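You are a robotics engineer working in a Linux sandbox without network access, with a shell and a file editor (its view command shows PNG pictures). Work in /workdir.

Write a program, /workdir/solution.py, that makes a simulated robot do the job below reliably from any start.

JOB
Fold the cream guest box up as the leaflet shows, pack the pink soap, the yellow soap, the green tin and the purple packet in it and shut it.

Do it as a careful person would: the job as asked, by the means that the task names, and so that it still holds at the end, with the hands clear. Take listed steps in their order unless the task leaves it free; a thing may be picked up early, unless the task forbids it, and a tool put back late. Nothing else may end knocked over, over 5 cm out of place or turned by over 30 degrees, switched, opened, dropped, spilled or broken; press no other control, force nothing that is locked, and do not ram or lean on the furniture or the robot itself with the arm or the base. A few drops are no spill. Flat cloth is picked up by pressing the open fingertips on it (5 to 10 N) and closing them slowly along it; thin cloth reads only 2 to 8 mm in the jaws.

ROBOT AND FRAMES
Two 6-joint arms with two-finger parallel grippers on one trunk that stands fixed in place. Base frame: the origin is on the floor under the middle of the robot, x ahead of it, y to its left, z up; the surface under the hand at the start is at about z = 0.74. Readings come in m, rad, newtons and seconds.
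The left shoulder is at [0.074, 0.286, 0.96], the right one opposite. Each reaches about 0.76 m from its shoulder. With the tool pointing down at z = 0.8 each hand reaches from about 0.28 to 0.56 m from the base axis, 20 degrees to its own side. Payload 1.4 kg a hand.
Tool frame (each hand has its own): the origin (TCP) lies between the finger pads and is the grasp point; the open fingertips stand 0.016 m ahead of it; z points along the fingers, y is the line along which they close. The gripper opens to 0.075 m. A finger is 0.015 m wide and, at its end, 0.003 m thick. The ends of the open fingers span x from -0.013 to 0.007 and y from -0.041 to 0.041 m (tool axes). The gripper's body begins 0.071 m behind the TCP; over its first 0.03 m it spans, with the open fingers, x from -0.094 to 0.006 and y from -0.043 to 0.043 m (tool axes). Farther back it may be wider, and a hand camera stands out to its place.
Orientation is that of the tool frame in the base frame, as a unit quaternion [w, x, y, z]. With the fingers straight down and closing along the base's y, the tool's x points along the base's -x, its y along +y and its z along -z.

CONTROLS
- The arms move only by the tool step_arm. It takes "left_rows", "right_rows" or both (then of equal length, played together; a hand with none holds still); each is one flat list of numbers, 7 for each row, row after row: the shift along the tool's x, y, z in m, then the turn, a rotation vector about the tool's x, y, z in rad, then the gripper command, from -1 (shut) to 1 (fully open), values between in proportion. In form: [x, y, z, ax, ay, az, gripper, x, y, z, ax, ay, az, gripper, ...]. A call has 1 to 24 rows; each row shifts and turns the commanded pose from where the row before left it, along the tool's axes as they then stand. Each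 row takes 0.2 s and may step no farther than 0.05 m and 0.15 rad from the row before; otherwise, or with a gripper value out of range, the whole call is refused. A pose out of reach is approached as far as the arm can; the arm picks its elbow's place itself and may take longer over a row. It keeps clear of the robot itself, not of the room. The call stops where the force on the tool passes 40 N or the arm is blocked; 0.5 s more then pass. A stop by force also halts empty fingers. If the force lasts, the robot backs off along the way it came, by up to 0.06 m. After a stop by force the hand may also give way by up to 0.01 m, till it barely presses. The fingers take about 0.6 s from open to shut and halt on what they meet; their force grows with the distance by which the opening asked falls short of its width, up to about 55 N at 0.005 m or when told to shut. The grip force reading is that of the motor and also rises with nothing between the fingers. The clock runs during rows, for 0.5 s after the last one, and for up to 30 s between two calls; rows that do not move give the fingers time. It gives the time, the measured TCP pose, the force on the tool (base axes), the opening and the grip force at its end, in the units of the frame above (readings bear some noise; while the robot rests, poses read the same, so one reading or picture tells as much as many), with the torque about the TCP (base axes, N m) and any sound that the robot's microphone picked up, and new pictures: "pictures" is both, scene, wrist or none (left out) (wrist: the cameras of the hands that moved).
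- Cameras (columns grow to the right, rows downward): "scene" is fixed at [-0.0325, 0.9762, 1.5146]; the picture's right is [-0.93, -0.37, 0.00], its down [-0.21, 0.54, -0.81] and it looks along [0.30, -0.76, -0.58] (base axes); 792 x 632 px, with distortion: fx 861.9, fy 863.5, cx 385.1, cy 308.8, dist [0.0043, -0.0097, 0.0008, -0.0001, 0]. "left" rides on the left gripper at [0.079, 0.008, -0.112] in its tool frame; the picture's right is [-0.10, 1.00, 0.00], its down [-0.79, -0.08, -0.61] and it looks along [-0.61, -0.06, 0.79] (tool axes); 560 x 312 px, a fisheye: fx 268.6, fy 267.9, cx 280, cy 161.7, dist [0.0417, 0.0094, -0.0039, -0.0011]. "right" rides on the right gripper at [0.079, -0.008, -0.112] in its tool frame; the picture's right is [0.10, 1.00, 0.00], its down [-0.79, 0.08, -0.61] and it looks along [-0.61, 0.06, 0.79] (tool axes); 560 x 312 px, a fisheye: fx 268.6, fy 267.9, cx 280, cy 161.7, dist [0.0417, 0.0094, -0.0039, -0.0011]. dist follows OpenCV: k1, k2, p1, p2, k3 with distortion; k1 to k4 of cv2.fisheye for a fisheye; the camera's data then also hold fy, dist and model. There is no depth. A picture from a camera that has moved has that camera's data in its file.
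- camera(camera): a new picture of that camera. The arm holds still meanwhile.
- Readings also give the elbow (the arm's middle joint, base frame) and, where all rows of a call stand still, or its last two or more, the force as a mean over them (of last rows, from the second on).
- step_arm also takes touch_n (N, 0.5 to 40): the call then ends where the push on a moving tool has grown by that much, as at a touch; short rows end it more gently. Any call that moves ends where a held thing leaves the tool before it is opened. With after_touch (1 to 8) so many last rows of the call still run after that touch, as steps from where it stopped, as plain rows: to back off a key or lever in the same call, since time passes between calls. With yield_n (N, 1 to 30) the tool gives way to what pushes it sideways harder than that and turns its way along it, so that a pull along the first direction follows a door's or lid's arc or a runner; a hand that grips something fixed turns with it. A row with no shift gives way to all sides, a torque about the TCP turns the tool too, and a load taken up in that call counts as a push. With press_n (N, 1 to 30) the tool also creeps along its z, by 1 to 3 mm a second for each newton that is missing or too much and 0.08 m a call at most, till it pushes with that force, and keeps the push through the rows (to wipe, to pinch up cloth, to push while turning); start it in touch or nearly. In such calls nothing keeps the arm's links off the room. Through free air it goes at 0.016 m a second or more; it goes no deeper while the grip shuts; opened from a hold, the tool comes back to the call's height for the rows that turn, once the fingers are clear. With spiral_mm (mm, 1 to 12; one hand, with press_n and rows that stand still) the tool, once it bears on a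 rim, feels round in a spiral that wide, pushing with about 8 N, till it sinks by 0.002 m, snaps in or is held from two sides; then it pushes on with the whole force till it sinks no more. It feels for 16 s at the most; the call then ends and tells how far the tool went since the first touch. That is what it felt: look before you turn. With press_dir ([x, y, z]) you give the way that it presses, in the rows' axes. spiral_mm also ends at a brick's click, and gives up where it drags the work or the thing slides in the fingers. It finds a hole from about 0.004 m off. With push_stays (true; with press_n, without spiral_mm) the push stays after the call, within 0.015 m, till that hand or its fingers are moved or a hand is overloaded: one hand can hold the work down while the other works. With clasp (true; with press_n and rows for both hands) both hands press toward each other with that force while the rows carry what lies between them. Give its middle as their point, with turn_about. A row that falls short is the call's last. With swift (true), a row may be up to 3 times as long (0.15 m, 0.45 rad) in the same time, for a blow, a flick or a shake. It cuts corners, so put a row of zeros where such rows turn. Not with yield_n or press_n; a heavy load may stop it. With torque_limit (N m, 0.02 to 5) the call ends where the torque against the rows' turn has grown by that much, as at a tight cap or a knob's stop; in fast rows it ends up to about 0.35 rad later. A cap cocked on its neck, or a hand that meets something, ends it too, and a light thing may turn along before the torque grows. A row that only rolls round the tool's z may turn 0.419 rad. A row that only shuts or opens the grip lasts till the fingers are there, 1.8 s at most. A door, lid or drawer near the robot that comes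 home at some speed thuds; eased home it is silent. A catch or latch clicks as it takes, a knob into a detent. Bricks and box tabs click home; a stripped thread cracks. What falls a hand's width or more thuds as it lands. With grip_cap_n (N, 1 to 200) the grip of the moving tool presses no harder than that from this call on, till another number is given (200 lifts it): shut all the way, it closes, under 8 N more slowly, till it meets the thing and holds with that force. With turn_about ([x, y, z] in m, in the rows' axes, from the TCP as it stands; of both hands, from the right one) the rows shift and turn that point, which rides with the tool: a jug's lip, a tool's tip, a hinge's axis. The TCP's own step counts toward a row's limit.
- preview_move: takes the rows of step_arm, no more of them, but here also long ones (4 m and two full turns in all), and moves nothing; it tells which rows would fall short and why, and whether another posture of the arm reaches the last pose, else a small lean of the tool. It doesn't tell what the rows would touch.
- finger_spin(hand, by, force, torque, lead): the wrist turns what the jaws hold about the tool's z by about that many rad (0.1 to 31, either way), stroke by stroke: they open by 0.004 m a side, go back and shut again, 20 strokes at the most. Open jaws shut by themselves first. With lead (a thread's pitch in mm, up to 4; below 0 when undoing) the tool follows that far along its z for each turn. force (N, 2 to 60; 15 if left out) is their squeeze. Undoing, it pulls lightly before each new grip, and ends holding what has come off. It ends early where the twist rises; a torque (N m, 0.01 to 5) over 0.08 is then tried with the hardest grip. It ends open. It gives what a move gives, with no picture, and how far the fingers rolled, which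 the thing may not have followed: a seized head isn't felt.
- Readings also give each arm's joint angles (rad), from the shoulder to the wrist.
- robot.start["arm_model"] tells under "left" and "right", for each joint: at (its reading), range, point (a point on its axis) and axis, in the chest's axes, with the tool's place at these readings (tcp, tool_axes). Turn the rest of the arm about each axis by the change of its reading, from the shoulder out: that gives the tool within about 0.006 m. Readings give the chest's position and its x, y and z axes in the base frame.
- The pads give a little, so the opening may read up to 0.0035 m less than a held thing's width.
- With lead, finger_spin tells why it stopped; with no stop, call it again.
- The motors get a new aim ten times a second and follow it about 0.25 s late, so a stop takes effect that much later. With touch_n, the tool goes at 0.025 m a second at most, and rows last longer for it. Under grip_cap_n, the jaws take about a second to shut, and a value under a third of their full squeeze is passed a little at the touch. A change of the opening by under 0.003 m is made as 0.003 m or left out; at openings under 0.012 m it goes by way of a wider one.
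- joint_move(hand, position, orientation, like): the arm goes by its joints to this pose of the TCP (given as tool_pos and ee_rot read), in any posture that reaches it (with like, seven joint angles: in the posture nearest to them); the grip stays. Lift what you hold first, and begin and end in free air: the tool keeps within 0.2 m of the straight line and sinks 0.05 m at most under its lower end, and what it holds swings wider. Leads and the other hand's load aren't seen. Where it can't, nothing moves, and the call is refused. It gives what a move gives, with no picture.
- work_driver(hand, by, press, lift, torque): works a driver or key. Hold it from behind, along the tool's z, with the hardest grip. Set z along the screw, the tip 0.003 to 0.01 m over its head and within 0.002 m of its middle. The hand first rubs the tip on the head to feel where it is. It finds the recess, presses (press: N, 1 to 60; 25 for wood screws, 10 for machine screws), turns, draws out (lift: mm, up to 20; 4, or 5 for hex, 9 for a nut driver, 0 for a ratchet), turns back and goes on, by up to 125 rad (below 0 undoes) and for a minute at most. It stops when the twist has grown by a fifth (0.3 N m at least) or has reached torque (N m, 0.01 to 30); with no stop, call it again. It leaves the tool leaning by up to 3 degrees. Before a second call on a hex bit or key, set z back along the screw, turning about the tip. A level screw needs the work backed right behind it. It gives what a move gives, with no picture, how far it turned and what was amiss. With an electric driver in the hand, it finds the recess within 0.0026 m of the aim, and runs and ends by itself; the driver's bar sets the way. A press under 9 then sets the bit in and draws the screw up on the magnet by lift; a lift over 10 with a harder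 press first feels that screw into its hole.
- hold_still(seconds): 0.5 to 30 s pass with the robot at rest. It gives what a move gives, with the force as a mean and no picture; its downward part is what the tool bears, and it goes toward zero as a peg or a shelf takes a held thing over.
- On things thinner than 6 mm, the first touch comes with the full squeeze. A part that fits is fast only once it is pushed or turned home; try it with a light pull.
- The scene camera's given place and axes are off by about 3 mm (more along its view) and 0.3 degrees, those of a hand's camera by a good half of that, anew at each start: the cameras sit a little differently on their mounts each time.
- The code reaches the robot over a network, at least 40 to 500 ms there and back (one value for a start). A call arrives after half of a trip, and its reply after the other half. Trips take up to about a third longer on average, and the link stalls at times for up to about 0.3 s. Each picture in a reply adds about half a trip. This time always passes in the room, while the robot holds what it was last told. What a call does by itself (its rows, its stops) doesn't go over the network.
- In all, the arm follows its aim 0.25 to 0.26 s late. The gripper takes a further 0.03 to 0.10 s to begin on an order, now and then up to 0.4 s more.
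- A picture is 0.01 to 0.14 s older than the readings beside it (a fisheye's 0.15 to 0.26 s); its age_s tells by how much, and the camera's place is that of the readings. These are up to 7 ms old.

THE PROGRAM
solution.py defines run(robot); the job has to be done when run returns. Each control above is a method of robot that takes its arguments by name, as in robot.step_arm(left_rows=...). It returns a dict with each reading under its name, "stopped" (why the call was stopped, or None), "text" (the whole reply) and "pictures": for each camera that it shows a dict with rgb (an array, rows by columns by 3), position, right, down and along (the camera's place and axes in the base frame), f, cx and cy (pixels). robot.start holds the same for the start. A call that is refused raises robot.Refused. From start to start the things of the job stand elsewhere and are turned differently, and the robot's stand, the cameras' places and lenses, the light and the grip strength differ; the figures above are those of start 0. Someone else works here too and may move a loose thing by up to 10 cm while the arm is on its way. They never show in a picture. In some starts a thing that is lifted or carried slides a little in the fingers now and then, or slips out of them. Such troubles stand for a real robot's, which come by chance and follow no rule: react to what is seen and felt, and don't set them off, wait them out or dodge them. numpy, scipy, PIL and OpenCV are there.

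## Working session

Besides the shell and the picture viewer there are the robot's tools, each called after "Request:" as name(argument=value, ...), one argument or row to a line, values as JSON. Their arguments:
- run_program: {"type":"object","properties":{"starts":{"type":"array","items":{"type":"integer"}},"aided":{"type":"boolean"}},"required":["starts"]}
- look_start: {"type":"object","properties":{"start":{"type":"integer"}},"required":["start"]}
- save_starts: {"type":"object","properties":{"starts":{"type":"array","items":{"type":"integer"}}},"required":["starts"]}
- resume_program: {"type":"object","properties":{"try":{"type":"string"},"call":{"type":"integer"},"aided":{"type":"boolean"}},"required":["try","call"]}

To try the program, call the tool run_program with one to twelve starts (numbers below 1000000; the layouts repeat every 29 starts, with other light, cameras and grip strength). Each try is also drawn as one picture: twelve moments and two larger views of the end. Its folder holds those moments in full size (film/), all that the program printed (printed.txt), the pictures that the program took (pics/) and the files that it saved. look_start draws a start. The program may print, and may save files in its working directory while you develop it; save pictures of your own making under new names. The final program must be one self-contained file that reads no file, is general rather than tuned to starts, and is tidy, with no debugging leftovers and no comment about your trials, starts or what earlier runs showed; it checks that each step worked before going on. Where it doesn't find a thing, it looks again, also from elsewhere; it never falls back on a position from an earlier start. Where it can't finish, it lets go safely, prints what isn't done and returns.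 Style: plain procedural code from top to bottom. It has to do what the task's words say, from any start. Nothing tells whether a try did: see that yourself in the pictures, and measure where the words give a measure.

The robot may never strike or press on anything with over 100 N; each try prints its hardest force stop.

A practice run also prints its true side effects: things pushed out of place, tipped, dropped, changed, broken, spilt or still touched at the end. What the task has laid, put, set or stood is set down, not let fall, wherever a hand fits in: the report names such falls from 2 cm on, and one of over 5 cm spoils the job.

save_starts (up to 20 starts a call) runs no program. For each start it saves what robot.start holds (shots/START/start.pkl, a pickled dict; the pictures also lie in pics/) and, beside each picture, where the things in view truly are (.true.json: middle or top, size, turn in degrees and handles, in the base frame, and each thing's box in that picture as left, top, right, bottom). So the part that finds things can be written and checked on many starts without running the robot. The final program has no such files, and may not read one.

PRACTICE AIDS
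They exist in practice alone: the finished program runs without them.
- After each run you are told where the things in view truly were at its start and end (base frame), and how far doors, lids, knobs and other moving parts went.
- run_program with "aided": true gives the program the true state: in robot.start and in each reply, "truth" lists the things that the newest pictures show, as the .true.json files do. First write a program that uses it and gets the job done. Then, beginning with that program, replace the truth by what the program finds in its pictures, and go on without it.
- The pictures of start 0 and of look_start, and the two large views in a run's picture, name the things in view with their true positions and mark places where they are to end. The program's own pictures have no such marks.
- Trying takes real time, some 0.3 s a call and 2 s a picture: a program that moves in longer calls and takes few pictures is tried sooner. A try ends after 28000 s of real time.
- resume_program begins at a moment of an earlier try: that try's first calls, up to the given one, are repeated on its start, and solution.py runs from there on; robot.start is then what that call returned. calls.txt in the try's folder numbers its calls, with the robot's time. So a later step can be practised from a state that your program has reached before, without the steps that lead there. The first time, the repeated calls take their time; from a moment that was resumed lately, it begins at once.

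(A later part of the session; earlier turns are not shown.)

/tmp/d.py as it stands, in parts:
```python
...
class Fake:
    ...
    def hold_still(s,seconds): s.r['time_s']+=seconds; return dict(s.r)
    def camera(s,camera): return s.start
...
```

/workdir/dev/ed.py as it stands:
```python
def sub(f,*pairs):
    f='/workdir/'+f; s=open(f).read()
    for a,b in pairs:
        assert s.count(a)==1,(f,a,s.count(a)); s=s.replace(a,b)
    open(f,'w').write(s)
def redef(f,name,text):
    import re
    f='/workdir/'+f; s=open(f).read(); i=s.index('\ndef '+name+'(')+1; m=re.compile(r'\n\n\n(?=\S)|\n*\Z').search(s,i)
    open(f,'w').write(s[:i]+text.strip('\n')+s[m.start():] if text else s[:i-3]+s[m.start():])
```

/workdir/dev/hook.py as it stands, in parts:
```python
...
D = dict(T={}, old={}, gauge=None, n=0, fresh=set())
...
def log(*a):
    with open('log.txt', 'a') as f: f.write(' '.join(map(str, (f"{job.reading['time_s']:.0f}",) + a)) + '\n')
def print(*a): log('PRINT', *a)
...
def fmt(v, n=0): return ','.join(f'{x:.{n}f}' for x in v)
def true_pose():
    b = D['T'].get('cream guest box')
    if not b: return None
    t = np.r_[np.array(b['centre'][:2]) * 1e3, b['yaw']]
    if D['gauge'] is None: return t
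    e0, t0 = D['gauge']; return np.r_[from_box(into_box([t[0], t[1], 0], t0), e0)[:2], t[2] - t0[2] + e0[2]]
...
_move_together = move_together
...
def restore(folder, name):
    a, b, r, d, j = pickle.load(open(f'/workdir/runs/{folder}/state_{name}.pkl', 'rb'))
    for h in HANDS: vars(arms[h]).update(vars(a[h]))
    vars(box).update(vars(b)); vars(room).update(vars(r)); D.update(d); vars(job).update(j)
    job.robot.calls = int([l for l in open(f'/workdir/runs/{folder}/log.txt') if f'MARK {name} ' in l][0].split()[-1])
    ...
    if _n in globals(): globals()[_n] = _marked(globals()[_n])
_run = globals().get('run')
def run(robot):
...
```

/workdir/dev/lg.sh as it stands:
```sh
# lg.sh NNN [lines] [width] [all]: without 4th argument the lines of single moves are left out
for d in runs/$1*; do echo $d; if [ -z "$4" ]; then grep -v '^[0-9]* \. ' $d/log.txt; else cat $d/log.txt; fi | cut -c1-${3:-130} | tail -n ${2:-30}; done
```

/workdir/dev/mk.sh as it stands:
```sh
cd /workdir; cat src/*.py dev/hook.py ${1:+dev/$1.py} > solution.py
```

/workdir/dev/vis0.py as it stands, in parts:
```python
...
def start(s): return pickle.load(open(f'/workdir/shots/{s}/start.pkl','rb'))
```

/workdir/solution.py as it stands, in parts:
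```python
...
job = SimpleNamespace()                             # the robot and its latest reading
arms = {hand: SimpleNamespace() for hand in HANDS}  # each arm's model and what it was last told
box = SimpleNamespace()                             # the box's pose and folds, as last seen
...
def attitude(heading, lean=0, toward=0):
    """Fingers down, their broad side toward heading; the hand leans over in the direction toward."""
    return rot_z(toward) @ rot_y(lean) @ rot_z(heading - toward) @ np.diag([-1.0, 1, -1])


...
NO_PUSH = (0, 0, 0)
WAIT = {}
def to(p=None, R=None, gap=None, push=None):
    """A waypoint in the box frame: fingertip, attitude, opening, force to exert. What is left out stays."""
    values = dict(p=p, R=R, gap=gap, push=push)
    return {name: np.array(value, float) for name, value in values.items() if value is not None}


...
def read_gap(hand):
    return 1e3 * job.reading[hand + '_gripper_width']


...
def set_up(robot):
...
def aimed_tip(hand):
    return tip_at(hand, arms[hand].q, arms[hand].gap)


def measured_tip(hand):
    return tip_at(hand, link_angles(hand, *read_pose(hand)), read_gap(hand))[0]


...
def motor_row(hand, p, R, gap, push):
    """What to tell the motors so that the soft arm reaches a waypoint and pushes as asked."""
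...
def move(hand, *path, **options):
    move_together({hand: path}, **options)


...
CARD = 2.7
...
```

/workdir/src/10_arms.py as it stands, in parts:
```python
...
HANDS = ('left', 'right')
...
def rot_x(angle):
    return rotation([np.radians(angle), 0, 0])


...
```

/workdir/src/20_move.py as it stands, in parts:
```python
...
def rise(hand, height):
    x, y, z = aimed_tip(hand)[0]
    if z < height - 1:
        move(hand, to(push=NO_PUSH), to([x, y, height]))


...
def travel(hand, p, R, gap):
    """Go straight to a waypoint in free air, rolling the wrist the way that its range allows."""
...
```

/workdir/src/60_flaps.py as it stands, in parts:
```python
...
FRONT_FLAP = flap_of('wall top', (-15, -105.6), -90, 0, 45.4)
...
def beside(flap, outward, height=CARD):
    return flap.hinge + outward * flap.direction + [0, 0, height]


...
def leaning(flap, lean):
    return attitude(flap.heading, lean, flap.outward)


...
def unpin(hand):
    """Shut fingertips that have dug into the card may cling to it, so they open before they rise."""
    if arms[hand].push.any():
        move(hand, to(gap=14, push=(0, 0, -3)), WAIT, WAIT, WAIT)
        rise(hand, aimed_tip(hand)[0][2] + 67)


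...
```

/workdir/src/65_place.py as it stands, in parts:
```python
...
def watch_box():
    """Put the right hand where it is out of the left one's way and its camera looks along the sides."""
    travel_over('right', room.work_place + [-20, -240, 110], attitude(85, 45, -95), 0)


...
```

View /workdir/runs/057_start31/film.png

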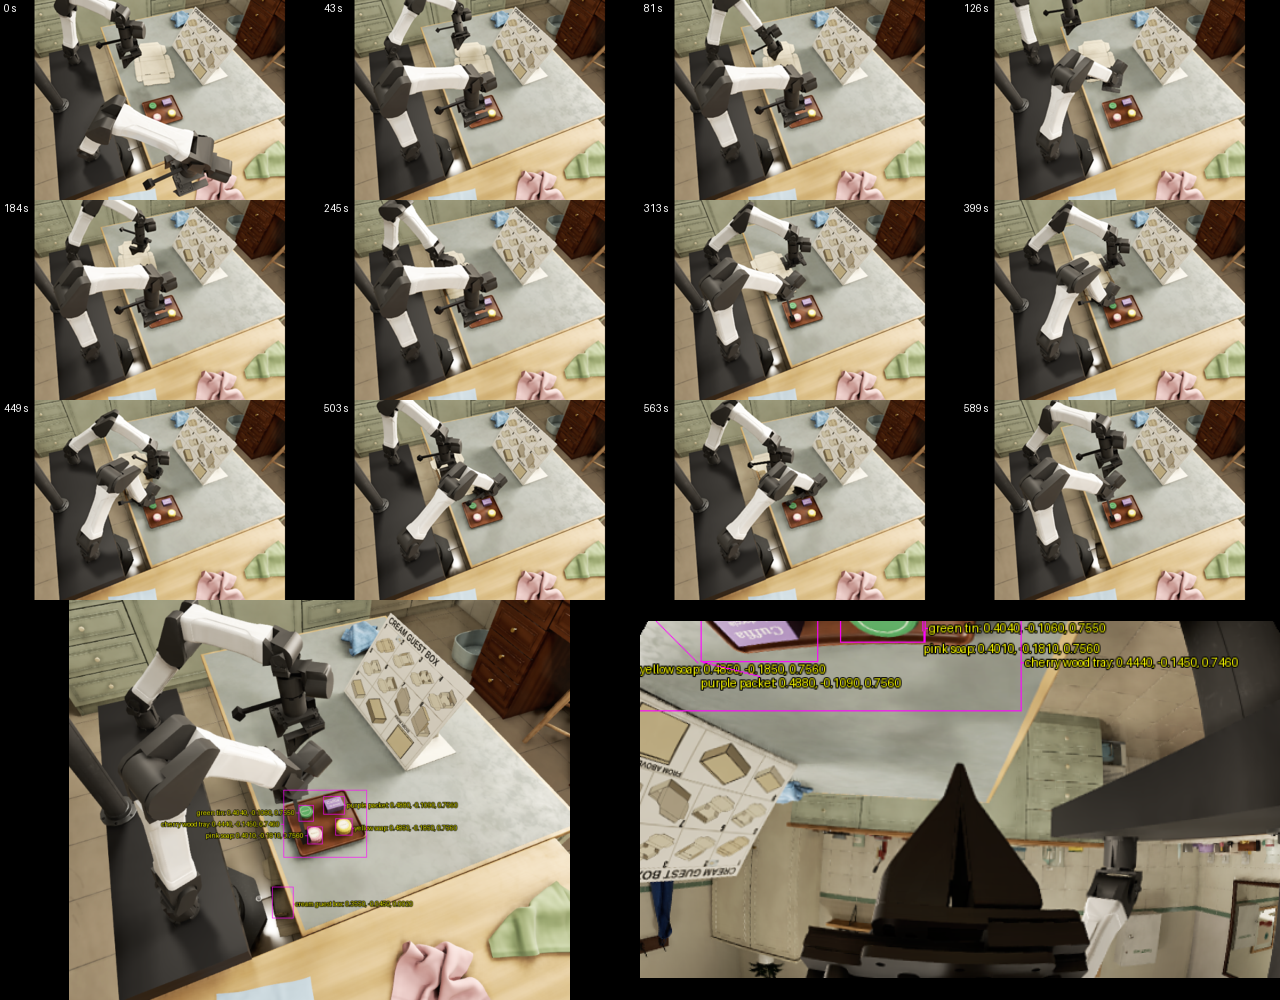

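```bash
cd /workdir && ls runs/057_start31/pics | tail -22 | tr '\n' ' '; cat dev/mont.py; python3 - <<'E'
from PIL import Image
import glob
fs=sorted(glob.glob('runs/057_start31/pics/*.png'))[-9:-3]
ims=[Image.open(f) for f in fs]
W=Image.new('RGB',(560*3,447*2))
for i,m in enumerate(ims):
    m=m.resize((560,int(m.height*560/m.width))); W.paste(m,(560*(i%3),447*(i//3)))
W.save('v/a.jpg',quality=85); print(fs)
E
```

```text
277_scene.json 277_scene.png 278_right.json 278_right.png 285_left.json 285_left.png 286_scene.json 286_scene.png 287_right.json 287_right.png 293_left.json 293_left.png 294_scene.json 294_scene.png 295_right.json 295_right.png 297_left.json 297_left.png 298_scene.json 298_scene.png 299_right.json 299_right.png import sys,cv2,numpy as np
# mont.py cols width files[:x0,y0,x1,y1]...
cols=int(sys.argv[1]); w=int(sys.argv[2]); ims=[]
for f in sys.argv[3:]:
    f,*c=f.split(':'); im=cv2.imread(f)
    if c: x0,y0,x1,y1=map(int,c[0].split(',')); im=im[y0:y1,x0:x1]
    ims.append(cv2.resize(im,(w,int(im.shape[0]*w/im.shape[1])),interpolation=cv2.INTER_AREA if im.shape[1]>w else cv2.INTER_CUBIC))
h=max(i.shape[0] for i in ims); ims=[np.pad(i,((0,h-i.shape[0]),(0,0),(0,0))) for i in ims]
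while len(ims)%cols: ims.append(0*ims[0])
cv2.imwrite('/workdir/v/a.jpg',np.vstack([np.hstack(ims[i:i+cols]) for i in range(0,len(ims),cols)]))
['runs/057_start31/pics/285_left.png', 'runs/057_start31/pics/286_scene.png', 'runs/057_start31/pics/287_right.png', 'runs/057_start31/pics/293_left.png', 'runs/057_start31/pics/294_scene.png', 'runs/057_start31/pics/295_right.png']
```

View /workdir/v/a.jpg

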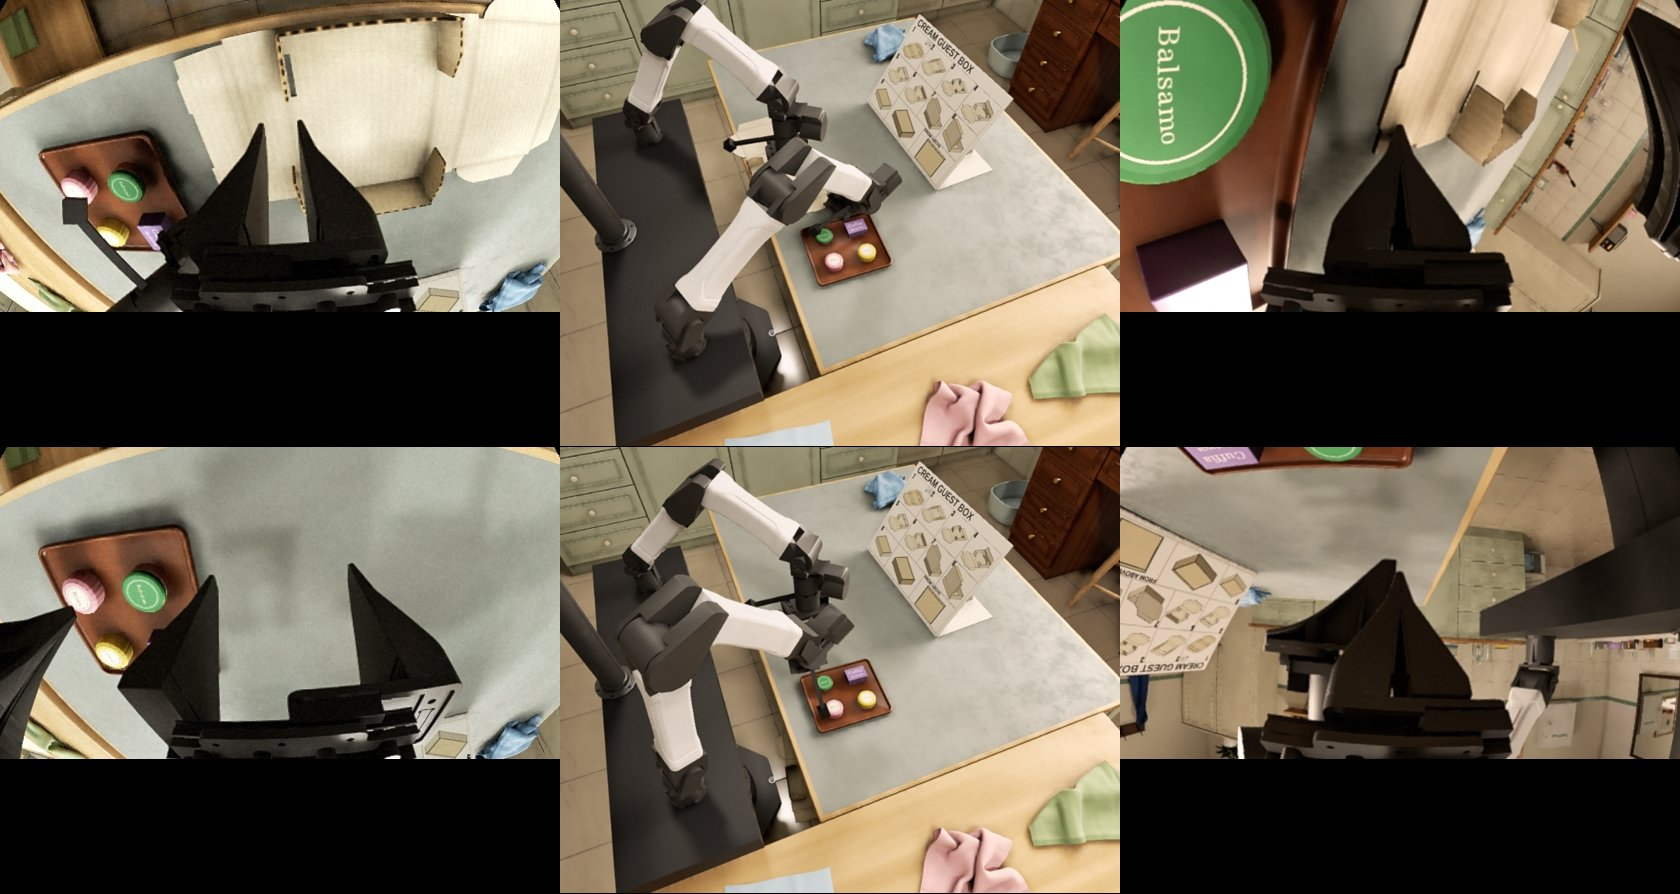

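```bash
cd /workdir && sed -n 246,254p runs/057_start31/calls.txt; cat > dev/x2.py <<'E'
def peek(tag):
    for c in ('left','right'): job.robot.camera(camera=c)
    b=D['T']['cream guest box']; log(tag, fmt(measured_tip('right'),1), 'g%.1f'%read_gap('right'), fmt(job.reading['right_wrist_force'],1), 'box', fmt(np.array(b['centre'])*1e3,1), b['yaw'], 'IW', fmt(np.array(D['T']['inner wall']['centre'])*1e3,1), [D['T'][k]['now'] for k in ('front wall','wall top','inner wall')])
def main():
    restore('057_start31','fold_front'); job.reading=job.robot.hold_still(seconds=.5)
    h='right'; keep=box.pose; box.pose=np.array([375.,141,.8]); R=attitude(15,48,-85)
    for z,f in ((30,0),(10,0),(CARD,0),(CARD,16)): row=motor_row(h,np.array([70,-138,z]),R,0,np.array([0,0,-f],float))
    arms[h].command=row[:2]; box.pose=keep
    peek('pinned')
    move(h,to(gap=14,push=(0,0,-3)),WAIT,WAIT,WAIT); peek('open')
    move(h,to(push=NO_PUSH),to(aimed_tip(h)[0]+[0,0,67])); peek('up')
    job.reading=job.robot.hold_still(seconds=1); peek('up2')
E
sed -i 's/if .main. in globals(): set_up(robot); main()/if "main" in globals(): prepare(robot); main()/' dev/hook.py
python3 - <<'E'
exec(open('/workdir/dev/ed.py').read())
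sub('dev/hook.py',("_run = globals().get('run')","""def prepare(robot):
    if robot.start.get('time_s', 1) == 0 and 'arm_model' in robot.start: return set_up(robot)
    job.robot, job.reading = robot, robot.start
    if 'left_tool_pos' not in robot.start: job.reading = robot.hold_still(seconds=.5)
_run = globals().get('run')"""))
E
sh dev/mk.sh x2; tail -14 solution.py | head -3
```

```text
246 547.8 s step_arm
247 558.6 s hold_still
248 563.0 s step_arm
249 563.4 s camera
250 564.0 s camera
251 564.8 s camera
252 569.8 s step_arm
253 571.4 s step_arm
254 572.7 s step_arm
    except Exception: log('ERR', repr(sys.exc_info()[1]), [(f.name, f.lineno) for f in traceback.extract_tb(sys.exc_info()[2])][::-1])
    log('END cpu', round(time.process_time()), changed())
def peek(tag):
```

Request:
resume_program(
  try="057_start31",
  call=251,
  aided=true,
)

```text
start 31: the program ran to its end; ended at 576 s after 12 calls; force stops 0; side effects: none; picture: runs/058_start31/film.png
truly, at the start (base frame, m): cream guest box middle [0.524, 0.194, 0.741], turned -13.0 degrees; pink soap middle [0.401, -0.181, 0.756], turned -3.0 degrees; cream guest box inside top [0.525, 0.195, 0.743], turned -13.0 degrees; yellow soap middle [0.485, -0.185, 0.756], turned -3.0 degrees; green tin middle [0.404, -0.106, 0.755], turned -3.0 degrees; purple packet middle [0.488, -0.109, 0.756], turned -3.0 degrees; cream guest box left front ear middle [0.402, 0.131, 0.741], turned to -0.0 degrees (shut 90.0, open 0.0); muddy handkerchief middle [0.147, -0.582, 0.761], its own corners [[0.267, -0.502, 0.761], [0.074, -0.462, 0.761], [0.033, -0.657, 0.761], [0.226, -0.697, 0.761]], 100% lying open; cream guest box left side middle [0.421, 0.217, 0.741], turned to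 0.0 degrees (shut 90.0, open 0.0); damp guest towel middle [0.502, -0.622, 0.775], its own corners [[0.593, -0.591, 0.763], [0.494, -0.536, 0.763], [0.344, -0.714, 0.763], [0.599, -0.728, 0.764]], 49% lying open; cream guest box inner wall middle [0.496, 0.065, 0.741], turned to 0.0 degrees (shut 90.0, open 0.0); cream guest box wall top middle [0.501, 0.087, 0.741], turned to -0.0 degrees (shut 90.0, open 0.0); cream guest box front wall middle [0.506, 0.109, 0.741], turned to -0.0 degrees (shut 90.0, open 0.0); cream guest box left back ear middle [0.44, 0.3, 0.741], turned to 0.0 degrees (shut 90.0, open 0.0); cherry wood tray middle [0.444, -0.145, 0.746], turned -3.0 degrees; cream guest box back wall middle [0.543, 0.278, 0.741], turned to -0.0 degrees (shut 90.0, open 0.0)
truly, at the end (base frame, m): cream guest box middle [0.376, 0.14, 0.742], turned 1.0 degrees; pink soap middle [0.401, -0.181, 0.756], turned -3.0 degrees; cream guest box inside top [0.376, 0.141, 0.743], turned 1.0 degrees; yellow soap middle [0.485, -0.185, 0.756], turned -3.0 degrees; green tin middle [0.404, -0.106, 0.755], turned -3.0 degrees; purple packet middle [0.488, -0.109, 0.756], turned -3.0 degrees; cream guest box left front ear middle [0.314, 0.074, 0.762], turned to 87.4 degrees (shut 90.0, open 0.0); cream guest box right front ear middle [0.442, 0.074, 0.763], turned to 80.5 degrees (shut 90.0, open 0.0); cream guest box front wall middle [0.378, 0.053, 0.742], turned to 0.0 degrees (shut 90.0, open 0.0); cream guest box left side middle [0.289, 0.138, 0.761], turned to 86.2 degrees (shut 90.0, open 0.0); cream guest box wall top middle [0.378, 0.031, 0.742], turned to -0.1 degrees (shut 90.0, open 0.0); cream guest box inner wall middle [0.379, 0.008, 0.741], turned to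 0.1 degrees (shut 90.0, open 0.0); cream guest box left back ear middle [0.31, 0.203, 0.762], turned to 87.6 degrees (shut 90.0, open 0.0); cream guest box right side middle [0.465, 0.141, 0.761], turned to 84.1 degrees (shut 90.0, open 0.0); cherry wood tray middle [0.444, -0.145, 0.746], turned -3.0 degrees; cream guest box back wall middle [0.375, 0.226, 0.742], turned to -0.1 degrees (shut 90.0, open 0.0)
truly, parts that move: cream guest box left front ear turns from 90 (shut) to 0 (open) degrees: -0 at the start, -18 to 146.8 on the way, 87.4 at the end; cream guest box left side turns from 90 (shut) to 0 (open) degrees: 0 at the start, 0 to 144.2 on the way, 86.2 at the end; cream guest box inner wall turns from 90 (shut) to 0 (open) degrees: 0 at the start, 0 to 1.2 on the way, 0.1 at the end; cream guest box wall top turns from 90 (shut) to 0 (open) degrees: -0 at the start, -0.2 to 0.3 on the way, -0.1 at the end; cream guest box front wall turns from 90 (shut) to 0 (open) degrees: -0 at the start, -2 to 1.4 on the way, 0 at the end; cream guest box left back ear turns from 90 (shut) to 0 (open) degrees: 0 at the start, -18.4 to 147 on the way, 87.6 at the end; cream guest box back wall turns from 90 (shut) to 0 (open) degrees: -0 at the start, -0.5 to 0.5 on the way, -0.1 at the end; cream guest box left lid wing turns from 90 (shut) to 0 (open) degrees: 0 at the start, 0 to 0.4 on the way, 0.4 at the end
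```

```bash
cd /workdir; sh dev/lg.sh 058 20 170 all
```

```text
runs/058_start31
566 pinned 67.5,-138.8,-0.2 g0.0 -0.1,1.1,15.0 box 376.0,140.0,742.0 1.0 IW 379.0,8.0,741.0 [0.0, -0.1, 0.2]
570 . main r:66.8,-134.8,6.9 F0,1,4 g14.0/0  
570 open 66.8,-134.8,6.9 g14.0 0.4,0.8,4.5 box 376.0,140.0,742.0 1.0 IW 379.0,8.0,741.0 [0.0, -0.1, 0.1]
572 . main r:69.6,-137.2,72.4 F-2,-1,-1 g14.3/0  
572 up 69.6,-137.2,72.4 g14.3 -2.4,-0.9,-1.1 box 376.0,140.0,742.0 1.0 IW 379.0,8.0,741.0 [0.0, -0.1, 0.1]
575 up2 69.3,-136.9,72.3 g14.3 -1.1,0.2,0.2 box 376.0,140.0,742.0 1.0 IW 379.0,8.0,741.0 [0.0, -0.1, 0.1]
575 END cpu 1 
```

```bash
cd /workdir && python3 - <<'E'
exec(open('/workdir/dev/ed.py').read())
sub('dev/x2.py',("""    peek('pinned')
    move(h,to(gap=14,push=(0,0,-3)),WAIT,WAIT,WAIT); peek('open')
    move(h,to(push=NO_PUSH),to(aimed_tip(h)[0]+[0,0,67])); peek('up')
    job.reading=job.robot.hold_still(seconds=1); peek('up2')
""","""    unpin(h); peek('up'); log([arms[k].fell_short for k in HANDS], aimed_tip(h)[0])
    rise(h,75); peek('rise')
    watch_box(); peek('watch')
    travel('left', beside(FRONT_FLAP, 15, 80), leaning(FRONT_FLAP, 0), 75); peek('left')
"""))
E
sh dev/mk.sh x2
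```

```text
(no output)
```

Request:
resume_program(
  try="057_start31",
  call=251,
  aided=true,
)

```text
start 31: the program ran to its end; ended at 581 s after 14 calls; force stops 0; side effects: guest box on the floor; picture: runs/059_start31/film.png
truly, at the start (base frame, m): cream guest box middle [0.524, 0.194, 0.741], turned -13.0 degrees; pink soap middle [0.401, -0.181, 0.756], turned -3.0 degrees; cream guest box inside top [0.525, 0.195, 0.743], turned -13.0 degrees; yellow soap middle [0.485, -0.185, 0.756], turned -3.0 degrees; green tin middle [0.404, -0.106, 0.755], turned -3.0 degrees; purple packet middle [0.488, -0.109, 0.756], turned -3.0 degrees; cream guest box left front ear middle [0.402, 0.131, 0.741], turned to -0.0 degrees (shut 90.0, open 0.0); muddy handkerchief middle [0.147, -0.582, 0.761], its own corners [[0.267, -0.502, 0.761], [0.074, -0.462, 0.761], [0.033, -0.657, 0.761], [0.226, -0.697, 0.761]], 100% lying open; cream guest box left side middle [0.421, 0.217, 0.741], turned to 0.0 degrees (shut 90.0, open 0.0); damp guest towel middle [0.502, -0.622, 0.775], its own corners [[0.593, -0.591, 0.763], [0.494, -0.536, 0.763], [0.344, -0.714, 0.763], [0.599, -0.728, 0.764]], 49% lying open; cream guest box inner wall middle [0.496, 0.065, 0.741], turned to 0.0 degrees (shut 90.0, open 0.0); cream guest box wall top middle [0.501, 0.087, 0.741], turned to -0.0 degrees (shut 90.0, open 0.0); cream guest box front wall middle [0.506, 0.109, 0.741], turned to -0.0 degrees (shut 90.0, open 0.0); cream guest box left back ear middle [0.44, 0.3, 0.741], turned to 0.0 degrees (shut 90.0, open 0.0); cherry wood tray middle [0.444, -0.145, 0.746], turned -3.0 degrees; cream guest box back wall middle [0.543, 0.278, 0.741],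 turned to -0.0 degrees (shut 90.0, open 0.0)
truly, at the end (base frame, m): cream guest box middle [0.298, -0.082, 0.031], turned -30.0 degrees; pink soap middle [0.401, -0.181, 0.756], turned -3.0 degrees; cream guest box inside top [0.299, -0.081, 0.032], turned -30.0 degrees; yellow soap middle [0.485, -0.185, 0.756], turned -3.0 degrees; green tin middle [0.404, -0.106, 0.755], turned -3.0 degrees; purple packet middle [0.488, -0.109, 0.756], turned -3.0 degrees; cherry wood tray middle [0.444, -0.145, 0.746], turned -3.0 degrees
truly, parts that move: cream guest box left front ear turns from 90 (shut) to 0 (open) degrees: -0 at the start, -0 to 87.5 on the way, 87.5 at the end; cream guest box left side turns from 90 (shut) to 0 (open) degrees: 0 at the start, 0 to 86.2 on the way, 86.2 at the end; cream guest box inner wall turns from 90 (shut) to 0 (open) degrees: 0 at the start, -3.5 to 0.2 on the way, -0.1 at the end; cream guest box wall top turns from 90 (shut) to 0 (open) degrees: -0 at the start, -3.2 to 0.2 on the way, 0.2 at the end; cream guest box front wall turns from 90 (shut) to 0 (open) degrees: -0 at the start, -2 to 1.1 on the way, 1.1 at the end; cream guest box left back ear turns from 90 (shut) to 0 (open) degrees: 0 at the start, 0 to 87.6 on the way, 87.3 at the end; cream guest box back wall turns from 90 (shut) to 0 (open) degrees: -0 at the start, -0.2 to 0.1 on the way, 0.1 at the end; cream guest box right front ear turns from 90 (shut) to 0 (open) degrees: 80.5 at the start, 80.3 to 80.5 on the way, 80.3 at the end
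```

```bash
cd /workdir; sh dev/lg.sh 059 20 170 all; cat runs/059*/calls.txt | tail -22 | tr '\n' ';'
```

```text
runs/059_start31
569 . unpin r:66.8,-135.4,7.1 F-2,-1,6 g13.8/0  
570 up 69.2,-137.1,70.0 g14.2 -1.3,-0.8,-1.6 box 378.0,135.0,796.0 1.0 IW 382.0,5.0,813.0 [-2.0, -3.2, -3.5]
570 [False, False] [  71.1 -137.9   69.7]
573 rise 70.9,-137.8,73.5 g14.2 -3.0,-1.2,-1.1 box 379.0,135.0,797.0 1.0 IW 384.0,5.0,816.0 [-2.0, -3.2, -3.5]
577 watch -24.2,-236.0,109.1 g0.0 0.8,1.6,-0.1 box 286.0,31.0,745.0 26.0 IW 329.0,-90.0,773.0 [1.1, 0.2, -0.1]
577    !! ['heard: thud']
580 left -24.4,-235.7,109.1 g0.0 1.9,1.6,0.8 box 298.0,-83.0,32.0 -30.0 IW 329.0,-90.0,773.0 [1.1, 0.2, -0.1]
580 END cpu 1 RS=69
244 538.9 s step_arm;245 542.7 s step_arm;246 547.8 s step_arm;247 558.6 s hold_still;248 563.0 s step_arm;249 563.4 s camera;250 564.0 s camera;251 564.8 s camera;252 566.2 s hold_still;253 568.9 s step_arm;254 570.5 s step_arm;255 570.8 s camera;256 571.3 s camera;257 572.7 s step_arm;258 573.0 s camera;259 573.5 s camera;260 576.9 s step_arm;261 577.2 s camera;262 577.7 s camera;263 579.5 s step_arm;264 579.8 s camera;265 580.3 s camera;
```

```bash
cd /workdir && ls runs/059_start31/pics | grep png | tail -9 | tr '\n' ' '; ls runs/058_start31/pics | grep png | tail -9 | tr '\n' ' '; A=$(ls runs/059_start31/pics/*right.png | tail -4 | head -1); B=$(ls runs/058_start31/pics/*right.png | tail -4 | head -1); C=$(ls runs/058_start31/pics/*right.png | tail -3 | head -1); L=$(ls runs/059_start31/pics/*left.png | tail -4 | head -1); python3 dev/mont.py 2 640 $B:220,80,340,170 $C:220,80,340,170 $A:220,80,340,170 $L:40,100,320,310
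```

```text
295_right.png 299_left.png 300_right.png 302_left.png 303_right.png 305_left.png 306_right.png 308_left.png 309_right.png 294_right.png 296_left.png 297_right.png 299_left.png 300_right.png 302_left.png 303_right.png 305_left.png 306_right.png 
```

View /workdir/v/a.jpg

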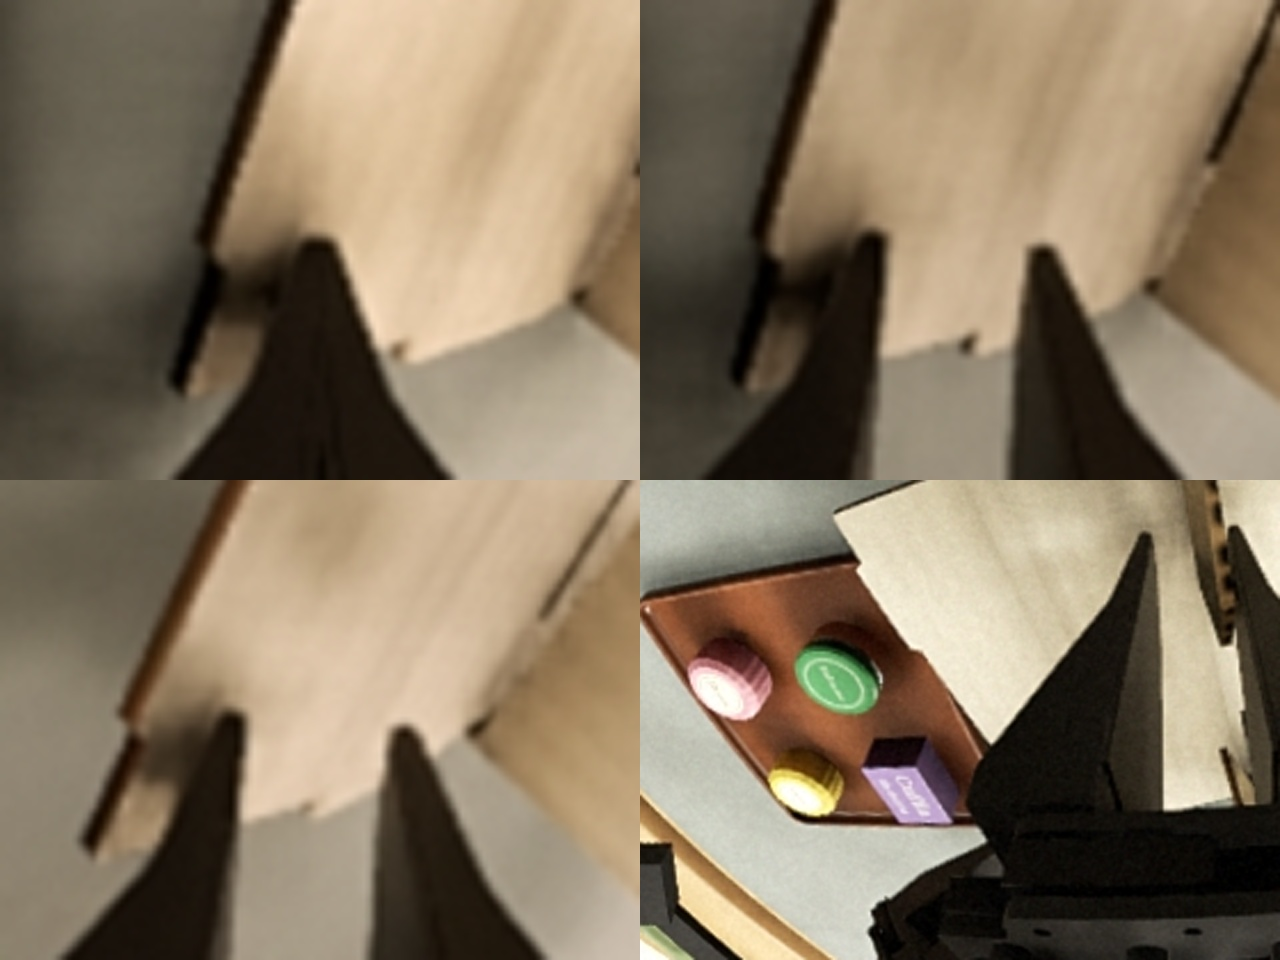

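```bash
cd /workdir && cat > dev/x2.py <<'E'
def peek(tag):
    job.robot.camera(camera='right')
    b=D['T']['cream guest box']; log(tag, fmt(measured_tip('right'),1), 'IW', fmt(np.array(D['T']['inner wall']['centre'])*1e3,1))
def curve(p,R,tag,fs=(2,5,8,12,16)):
    h='right'; travel(h,np.add(p,[0,0,20]),R,0); _move_together({h:[to(p)]},speed=5); out=[]
    for f in fs:
        _move_together({h:[to(push=(0,0,-f)),WAIT,WAIT,WAIT]}); out.append('%.0f:%.1f'%(job.reading['right_wrist_force'][2],measured_tip(h)[2]))
    job.reading=job.robot.hold_still(seconds=10); out.append('%.0f:%.1f'%(job.reading['right_wrist_force'][2],measured_tip(h)[2]))
    log(tag,*out); rise(h,22); peek('  up')
def main():
    restore('057_start31','fold_front')
    h='right'; keep=box.pose; box.pose=np.array([375.,141,.8]); R=attitude(15,48,-85)
    for z,f in ((30,0),(10,0),(CARD,0),(CARD,16)): row=motor_row(h,np.array([70,-138,z]),R,0,np.array([0,0,-f],float))
    arms[h].command=row[:2]; box.pose=keep
    for f in (10,6,3,1): move(h,to(push=(0,0,-f)),WAIT,WAIT)
    rise(h,22); peek('up')
    curve((70,-138,CARD),R,'IW')
    curve((110,-138,0),R,'table')
    curve((70,-95,CARD),R,'FW')
    curve((70,-138,CARD),attitude(5,48,-85),'IW flat')
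    curve((70,-138,CARD),attitude(40,48,-85),'IW +x')
    curve((70,-138,CARD),attitude(-25,48,-85),'IW -x')
E
sh dev/mk.sh x2
```

```text
(no output)
```

Request:
resume_program(
  try="057_start31",
  call=251,
  aided=true,
)

```text
start 31: the program ran to its end; ended at 734 s after 66 calls; force stops 0; side effects: none; picture: runs/060_start31/film.png
truly, at the start (base frame, m): cream guest box middle [0.524, 0.194, 0.741], turned -13.0 degrees; pink soap middle [0.401, -0.181, 0.756], turned -3.0 degrees; cream guest box inside top [0.525, 0.195, 0.743], turned -13.0 degrees; yellow soap middle [0.485, -0.185, 0.756], turned -3.0 degrees; green tin middle [0.404, -0.106, 0.755], turned -3.0 degrees; purple packet middle [0.488, -0.109, 0.756], turned -3.0 degrees; cream guest box left front ear middle [0.402, 0.131, 0.741], turned to -0.0 degrees (shut 90.0, open 0.0); muddy handkerchief middle [0.147, -0.582, 0.761], its own corners [[0.267, -0.502, 0.761], [0.074, -0.462, 0.761], [0.033, -0.657, 0.761], [0.226, -0.697, 0.761]], 100% lying open; cream guest box left side middle [0.421, 0.217, 0.741], turned to 0.0 degrees (shut 90.0, open 0.0); damp guest towel middle [0.502, -0.622, 0.775], its own corners [[0.593, -0.591, 0.763], [0.494, -0.536, 0.763], [0.344, -0.714, 0.763], [0.599, -0.728, 0.764]], 49% lying open; cream guest box inner wall middle [0.496, 0.065, 0.741], turned to 0.0 degrees (shut 90.0, open 0.0); cream guest box wall top middle [0.501, 0.087, 0.741], turned to -0.0 degrees (shut 90.0, open 0.0); cream guest box front wall middle [0.506, 0.109, 0.741], turned to -0.0 degrees (shut 90.0, open 0.0); cream guest box left back ear middle [0.44, 0.3, 0.741], turned to 0.0 degrees (shut 90.0, open 0.0); cherry wood tray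 middle [0.444, -0.145, 0.746], turned -3.0 degrees; cream guest box back wall middle [0.543, 0.278, 0.741], turned to -0.0 degrees (shut 90.0, open 0.0)
truly, at the end (base frame, m): cream guest box middle [0.376, 0.14, 0.742], turned 1.0 degrees; pink soap middle [0.401, -0.182, 0.756], turned -3.0 degrees; cream guest box inside top [0.376, 0.142, 0.743], turned 1.0 degrees; yellow soap middle [0.485, -0.185, 0.756], turned -3.0 degrees; green tin middle [0.404, -0.106, 0.755], turned -3.0 degrees; purple packet middle [0.481, -0.119, 0.756], turned -5.0 degrees; cream guest box left front ear middle [0.314, 0.075, 0.762], turned to 87.4 degrees (shut 90.0, open 0.0); cream guest box inner wall middle [0.379, 0.008, 0.741], turned to 0.0 degrees (shut 90.0, open 0.0); cream guest box right front ear middle [0.442, 0.074, 0.763], turned to 80.4 degrees (shut 90.0, open 0.0); cream guest box wall top middle [0.378, 0.031, 0.742], turned to -0.0 degrees (shut 90.0, open 0.0); cream guest box front wall middle [0.378, 0.054, 0.742], turned to 0.0 degrees (shut 90.0, open 0.0); cream guest box left side middle [0.289, 0.138, 0.761], turned to 86.2 degrees (shut 90.0, open 0.0); cherry wood tray middle [0.445, -0.146, 0.746], turned -3.0 degrees; cream guest box right side middle [0.465, 0.142, 0.761], turned to 84.1 degrees (shut 90.0, open 0.0); cream guest box left back ear middle [0.31, 0.203, 0.762], turned to 87.5 degrees (shut 90.0, open 0.0); cream guest box back wall middle [0.375, 0.226, 0.742], turned to -0.1 degrees (shut 90.0, open 0.0)
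truly, parts that move: cream guest box left front ear turns from 90 (shut) to 0 (open) degrees: -0 at the start, -0 to 87.4 on the way, 87.4 at the end; cream guest box left side turns from 90 (shut) to 0 (open) degrees: 0 at the start, 0 to 86.2 on the way, 86.2 at the end; cream guest box inner wall turns from 90 (shut) to 0 (open) degrees: 0 at the start, 0 to 0.2 on the way, 0 at the end; cream guest box wall top turns from 90 (shut) to 0 (open) degrees: -0 at the start, -0.1 to 0.2 on the way, -0 at the end; cream guest box front wall turns from 90 (shut) to 0 (open) degrees: -0 at the start, -0 to -0 on the way, 0 at the end; cream guest box left back ear turns from 90 (shut) to 0 (open) degrees: 0 at the start, 0 to 87.6 on the way, 87.5 at the end; cream guest box back wall turns from 90 (shut) to 0 (open) degrees: -0 at the start, -0.2 to -0 on the way, -0.1 at the end; cream guest box right front ear turns from 90 (shut) to 0 (open) degrees: 80.5 at the start, 80.4 to 80.5 on the way, 80.4 at the end
```

```bash
cd /workdir; sh dev/lg.sh 060 30 170 all
```

```text
runs/060_start31
567 . main r:67.3,-138.1,0.2 F0,-0,11 g0.0/40  
568 . main r:67.8,-138.9,0.7 F1,0,6 g0.0/41  
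570 . main r:67.9,-139.1,1.6 F0,-0,4 g0.0/41  
572 . main r:67.6,-139.1,2.1 F-1,-1,1 g0.0/41  
573 up 67.6,-139.8,20.6 IW 379.0,8.0,741.0
596 IW 3:1.7 7:0.5 8:0.7 11:0.2 16:-0.4 16:-0.4
599   up 67.1,-138.7,21.5 IW 379.0,8.0,742.0
623 table 3:-0.9 5:-1.7 8:-2.4 12:-2.7 16:-2.9 15:-2.9
626   up 108.8,-140.0,21.5 IW 379.0,8.0,742.0
649 FW 2:2.0 5:1.1 9:0.5 14:0.5 15:0.3 16:0.1
652   up 66.5,-96.5,18.7 IW 379.0,8.0,742.0
676 IW flat 2:1.5 5:0.6 8:-0.1 12:-0.4 16:-0.7 14:-0.6
678   up 66.8,-138.8,19.6 IW 379.0,8.0,742.0
703 IW +x 3:2.8 7:2.1 10:1.6 11:1.5 17:1.3 18:1.3
706   up 68.8,-140.6,18.4 IW 379.0,8.0,741.0
731 IW -x 5:11.4 6:6.1 12:3.2 14:-0.9 19:-1.4 18:-1.4
733   up 67.1,-139.6,18.5 IW 379.0,8.0,741.0
733 END cpu 1 
```

```bash
cd /workdir && cat > dev/x2.py <<'E'
h='right'
def M(*w,**k): _move_together({h:list(w)},**k)
def cl():
    job.robot.camera(camera='right'); return round(D['T']['inner wall']['centre'][2]*1e3-741)
def trial(p,R,f,how):
    box.pose=true_pose(); travel(h,np.add(p,[0,0,20]),R,0); M(to(p),to(push=(0,0,-f)),speed=6)
    M(to(push=(0,3,-f)),to(push=(0,-3,-f)),to(push=(3,0,-f)),to(push=(-3,0,-f)),to(push=(0,0,-f))); z=measured_tip(h)[2]
    if how=='open': M(to(gap=14,push=(0,0,-3)),WAIT,WAIT,WAIT)
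    if how=='slow': M(*[w for g in (10,6,3,1) for w in (to(push=(0,0,-g)),WAIT,WAIT,WAIT)])
    rise(h,aimed_tip(h)[0][2]+22); out=[cl()]
    if out[-1]>4:
        M(WAIT,WAIT,WAIT,WAIT); out.append(cl())
    if out[-1]>4:
        M(to(gap=14-arms[h].gap),WAIT,WAIT,WAIT,to(gap=0),WAIT,WAIT); out.append(('gap',cl()))
        if out[-1][1]>4:
            M(to(p),to(push=(0,0,-3)),WAIT,WAIT,speed=6); M(to(push=NO_PUSH),to(np.add(p,[0,0,22])),speed=3); out.append(('dn',cl()))
        if out[-1][1]>4:
            M(to(np.add(p,[0,0,5])),to(R=rot_x(-22)@R),WAIT,to(np.add(p,[0,0,22])),to(R=R)); out.append(('tilt',cl()))
    log(f,how,'z%.1f'%z,out)
def main():
    restore('057_start31','fold_front')
    keep=box.pose; box.pose=np.array([375.,141,.8]); R=attitude(15,48,-85)
    for z,f in ((30,0),(10,0),(CARD,0),(CARD,16)): row=motor_row(h,np.array([70,-138,z]),R,0,np.array([0,0,-f],float))
    arms[h].command=row[:2]; box.pose=keep
    M(to(gap=14,push=(0,0,-3)),WAIT,WAIT,WAIT); rise(h,28); log('first',cl())
    M(to((70,-138,12)),to(R=rot_x(-22)@R),WAIT,to((70,-138,28)),to(R=R)); log('tilt',cl())
    for f in (16,22,28):
        for how in ('quick','open','slow'): trial((70,-138,CARD),R,f,how)
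E
sh dev/mk.sh x2
```

```text
(no output)
```

Request:
resume_program(
  try="057_start31",
  call=251,
  aided=true,
)

```text
start 31: the program ran to its end; ended at 738 s after 82 calls; force stops 0; side effects: none; picture: runs/061_start31/film.png
truly, at the start (base frame, m): cream guest box middle [0.524, 0.194, 0.741], turned -13.0 degrees; pink soap middle [0.401, -0.181, 0.756], turned -3.0 degrees; cream guest box inside top [0.525, 0.195, 0.743], turned -13.0 degrees; yellow soap middle [0.485, -0.185, 0.756], turned -3.0 degrees; green tin middle [0.404, -0.106, 0.755], turned -3.0 degrees; purple packet middle [0.488, -0.109, 0.756], turned -3.0 degrees; cream guest box left front ear middle [0.402, 0.131, 0.741], turned to -0.0 degrees (shut 90.0, open 0.0); muddy handkerchief middle [0.147, -0.582, 0.761], its own corners [[0.267, -0.502, 0.761], [0.074, -0.462, 0.761], [0.033, -0.657, 0.761], [0.226, -0.697, 0.761]], 100% lying open; cream guest box left side middle [0.421, 0.217, 0.741], turned to 0.0 degrees (shut 90.0, open 0.0); damp guest towel middle [0.502, -0.622, 0.775], its own corners [[0.593, -0.591, 0.763], [0.494, -0.536, 0.763], [0.344, -0.714, 0.763], [0.599, -0.728, 0.764]], 49% lying open; cream guest box inner wall middle [0.496, 0.065, 0.741], turned to 0.0 degrees (shut 90.0, open 0.0); cream guest box wall top middle [0.501, 0.087, 0.741], turned to -0.0 degrees (shut 90.0, open 0.0); cream guest box front wall middle [0.506, 0.109, 0.741], turned to -0.0 degrees (shut 90.0, open 0.0); cream guest box left back ear middle [0.44, 0.3, 0.741], turned to 0.0 degrees (shut 90.0, open 0.0); cherry wood tray middle [0.444, -0.145, 0.746], turned -3.0 degrees; cream guest box back wall middle [0.543, 0.278, 0.741],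 turned to -0.0 degrees (shut 90.0, open 0.0)
truly, at the end (base frame, m): cream guest box middle [0.386, 0.095, 0.747], turned 7.0 degrees; pink soap middle [0.401, -0.181, 0.756], turned -3.0 degrees; cream guest box inside top [0.385, 0.096, 0.748], turned 7.0 degrees; yellow soap middle [0.485, -0.185, 0.756], turned -3.0 degrees; green tin middle [0.404, -0.106, 0.755], turned -3.0 degrees; purple packet middle [0.488, -0.109, 0.756], turned -3.0 degrees; cream guest box inner wall middle [0.402, -0.036, 0.753], turned to -0.2 degrees (shut 90.0, open 0.0); cream guest box right front ear middle [0.458, 0.037, 0.772], turned to 80.2 degrees (shut 90.0, open 0.0); cream guest box wall top middle [0.399, -0.014, 0.752], turned to -0.2 degrees (shut 90.0, open 0.0); cream guest box left side middle [0.298, 0.084, 0.766], turned to 85.9 degrees (shut 90.0, open 0.0); cream guest box left front ear middle [0.33, 0.024, 0.771], turned to 87.0 degrees (shut 90.0, open 0.0); cream guest box front wall middle [0.396, 0.009, 0.751], turned to 0.2 degrees (shut 90.0, open 0.0); cream guest box left back ear middle [0.312, 0.151, 0.765], turned to 87.2 degrees (shut 90.0, open 0.0); cherry wood tray middle [0.444, -0.145, 0.746], turned -3.0 degrees; cream guest box right side middle [0.473, 0.107, 0.766], turned to 84.1 degrees (shut 90.0, open 0.0); cream guest box back wall middle [0.375, 0.18, 0.743], turned to 1.1 degrees (shut 90.0, open 0.0)
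truly, parts that move: cream guest box left front ear turns from 90 (shut) to 0 (open) degrees: -0 at the start, -0 to 87.4 on the way, 87 at the end; cream guest box left side turns from 90 (shut) to 0 (open) degrees: 0 at the start, 0 to 86.2 on the way, 85.9 at the end; cream guest box inner wall turns from 90 (shut) to 0 (open) degrees: 0 at the start, -1.4 to 0.4 on the way, -0.2 at the end; cream guest box wall top turns from 90 (shut) to 0 (open) degrees: -0 at the start, -1.2 to 0.5 on the way, -0.2 at the end; cream guest box front wall turns from 90 (shut) to 0 (open) degrees: -0 at the start, -0.2 to 0.9 on the way, 0.2 at the end; cream guest box left back ear turns from 90 (shut) to 0 (open) degrees: 0 at the start, 0 to 87.6 on the way, 87.2 at the end; cream guest box back wall turns from 90 (shut) to 0 (open) degrees: -0 at the start, -0.2 to 1.5 on the way, 1.1 at the end; cream guest box right front ear turns from 90 (shut) to 0 (open) degrees: 80.5 at the start, 80.2 to 80.5 on the way, 80.2 at the end
```

```bash
cd /workdir; sh dev/lg.sh 061 30 170 all
```

```text
runs/061_start31
569 first 1
572 tilt 1
584 16 quick z-0.0 [1]
597 16 open z-0.2 [0]
617 16 slow z-0.9 [28, 28, ('gap', 1)]
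635 22 quick z-1.8 [27, 27, ('gap', 1)]
649 22 open z-1.6 [1]
670 22 slow z-1.5 [28, 29, ('gap', 1)]
689 28 quick z-3.0 [27, 28, ('gap', 1)]
705 28 open z-2.6 [1]
737 28 slow z-3.8 [30, 30, ('gap', 12), ('dn', 12), ('tilt', 12)]
737 END cpu 2 
```

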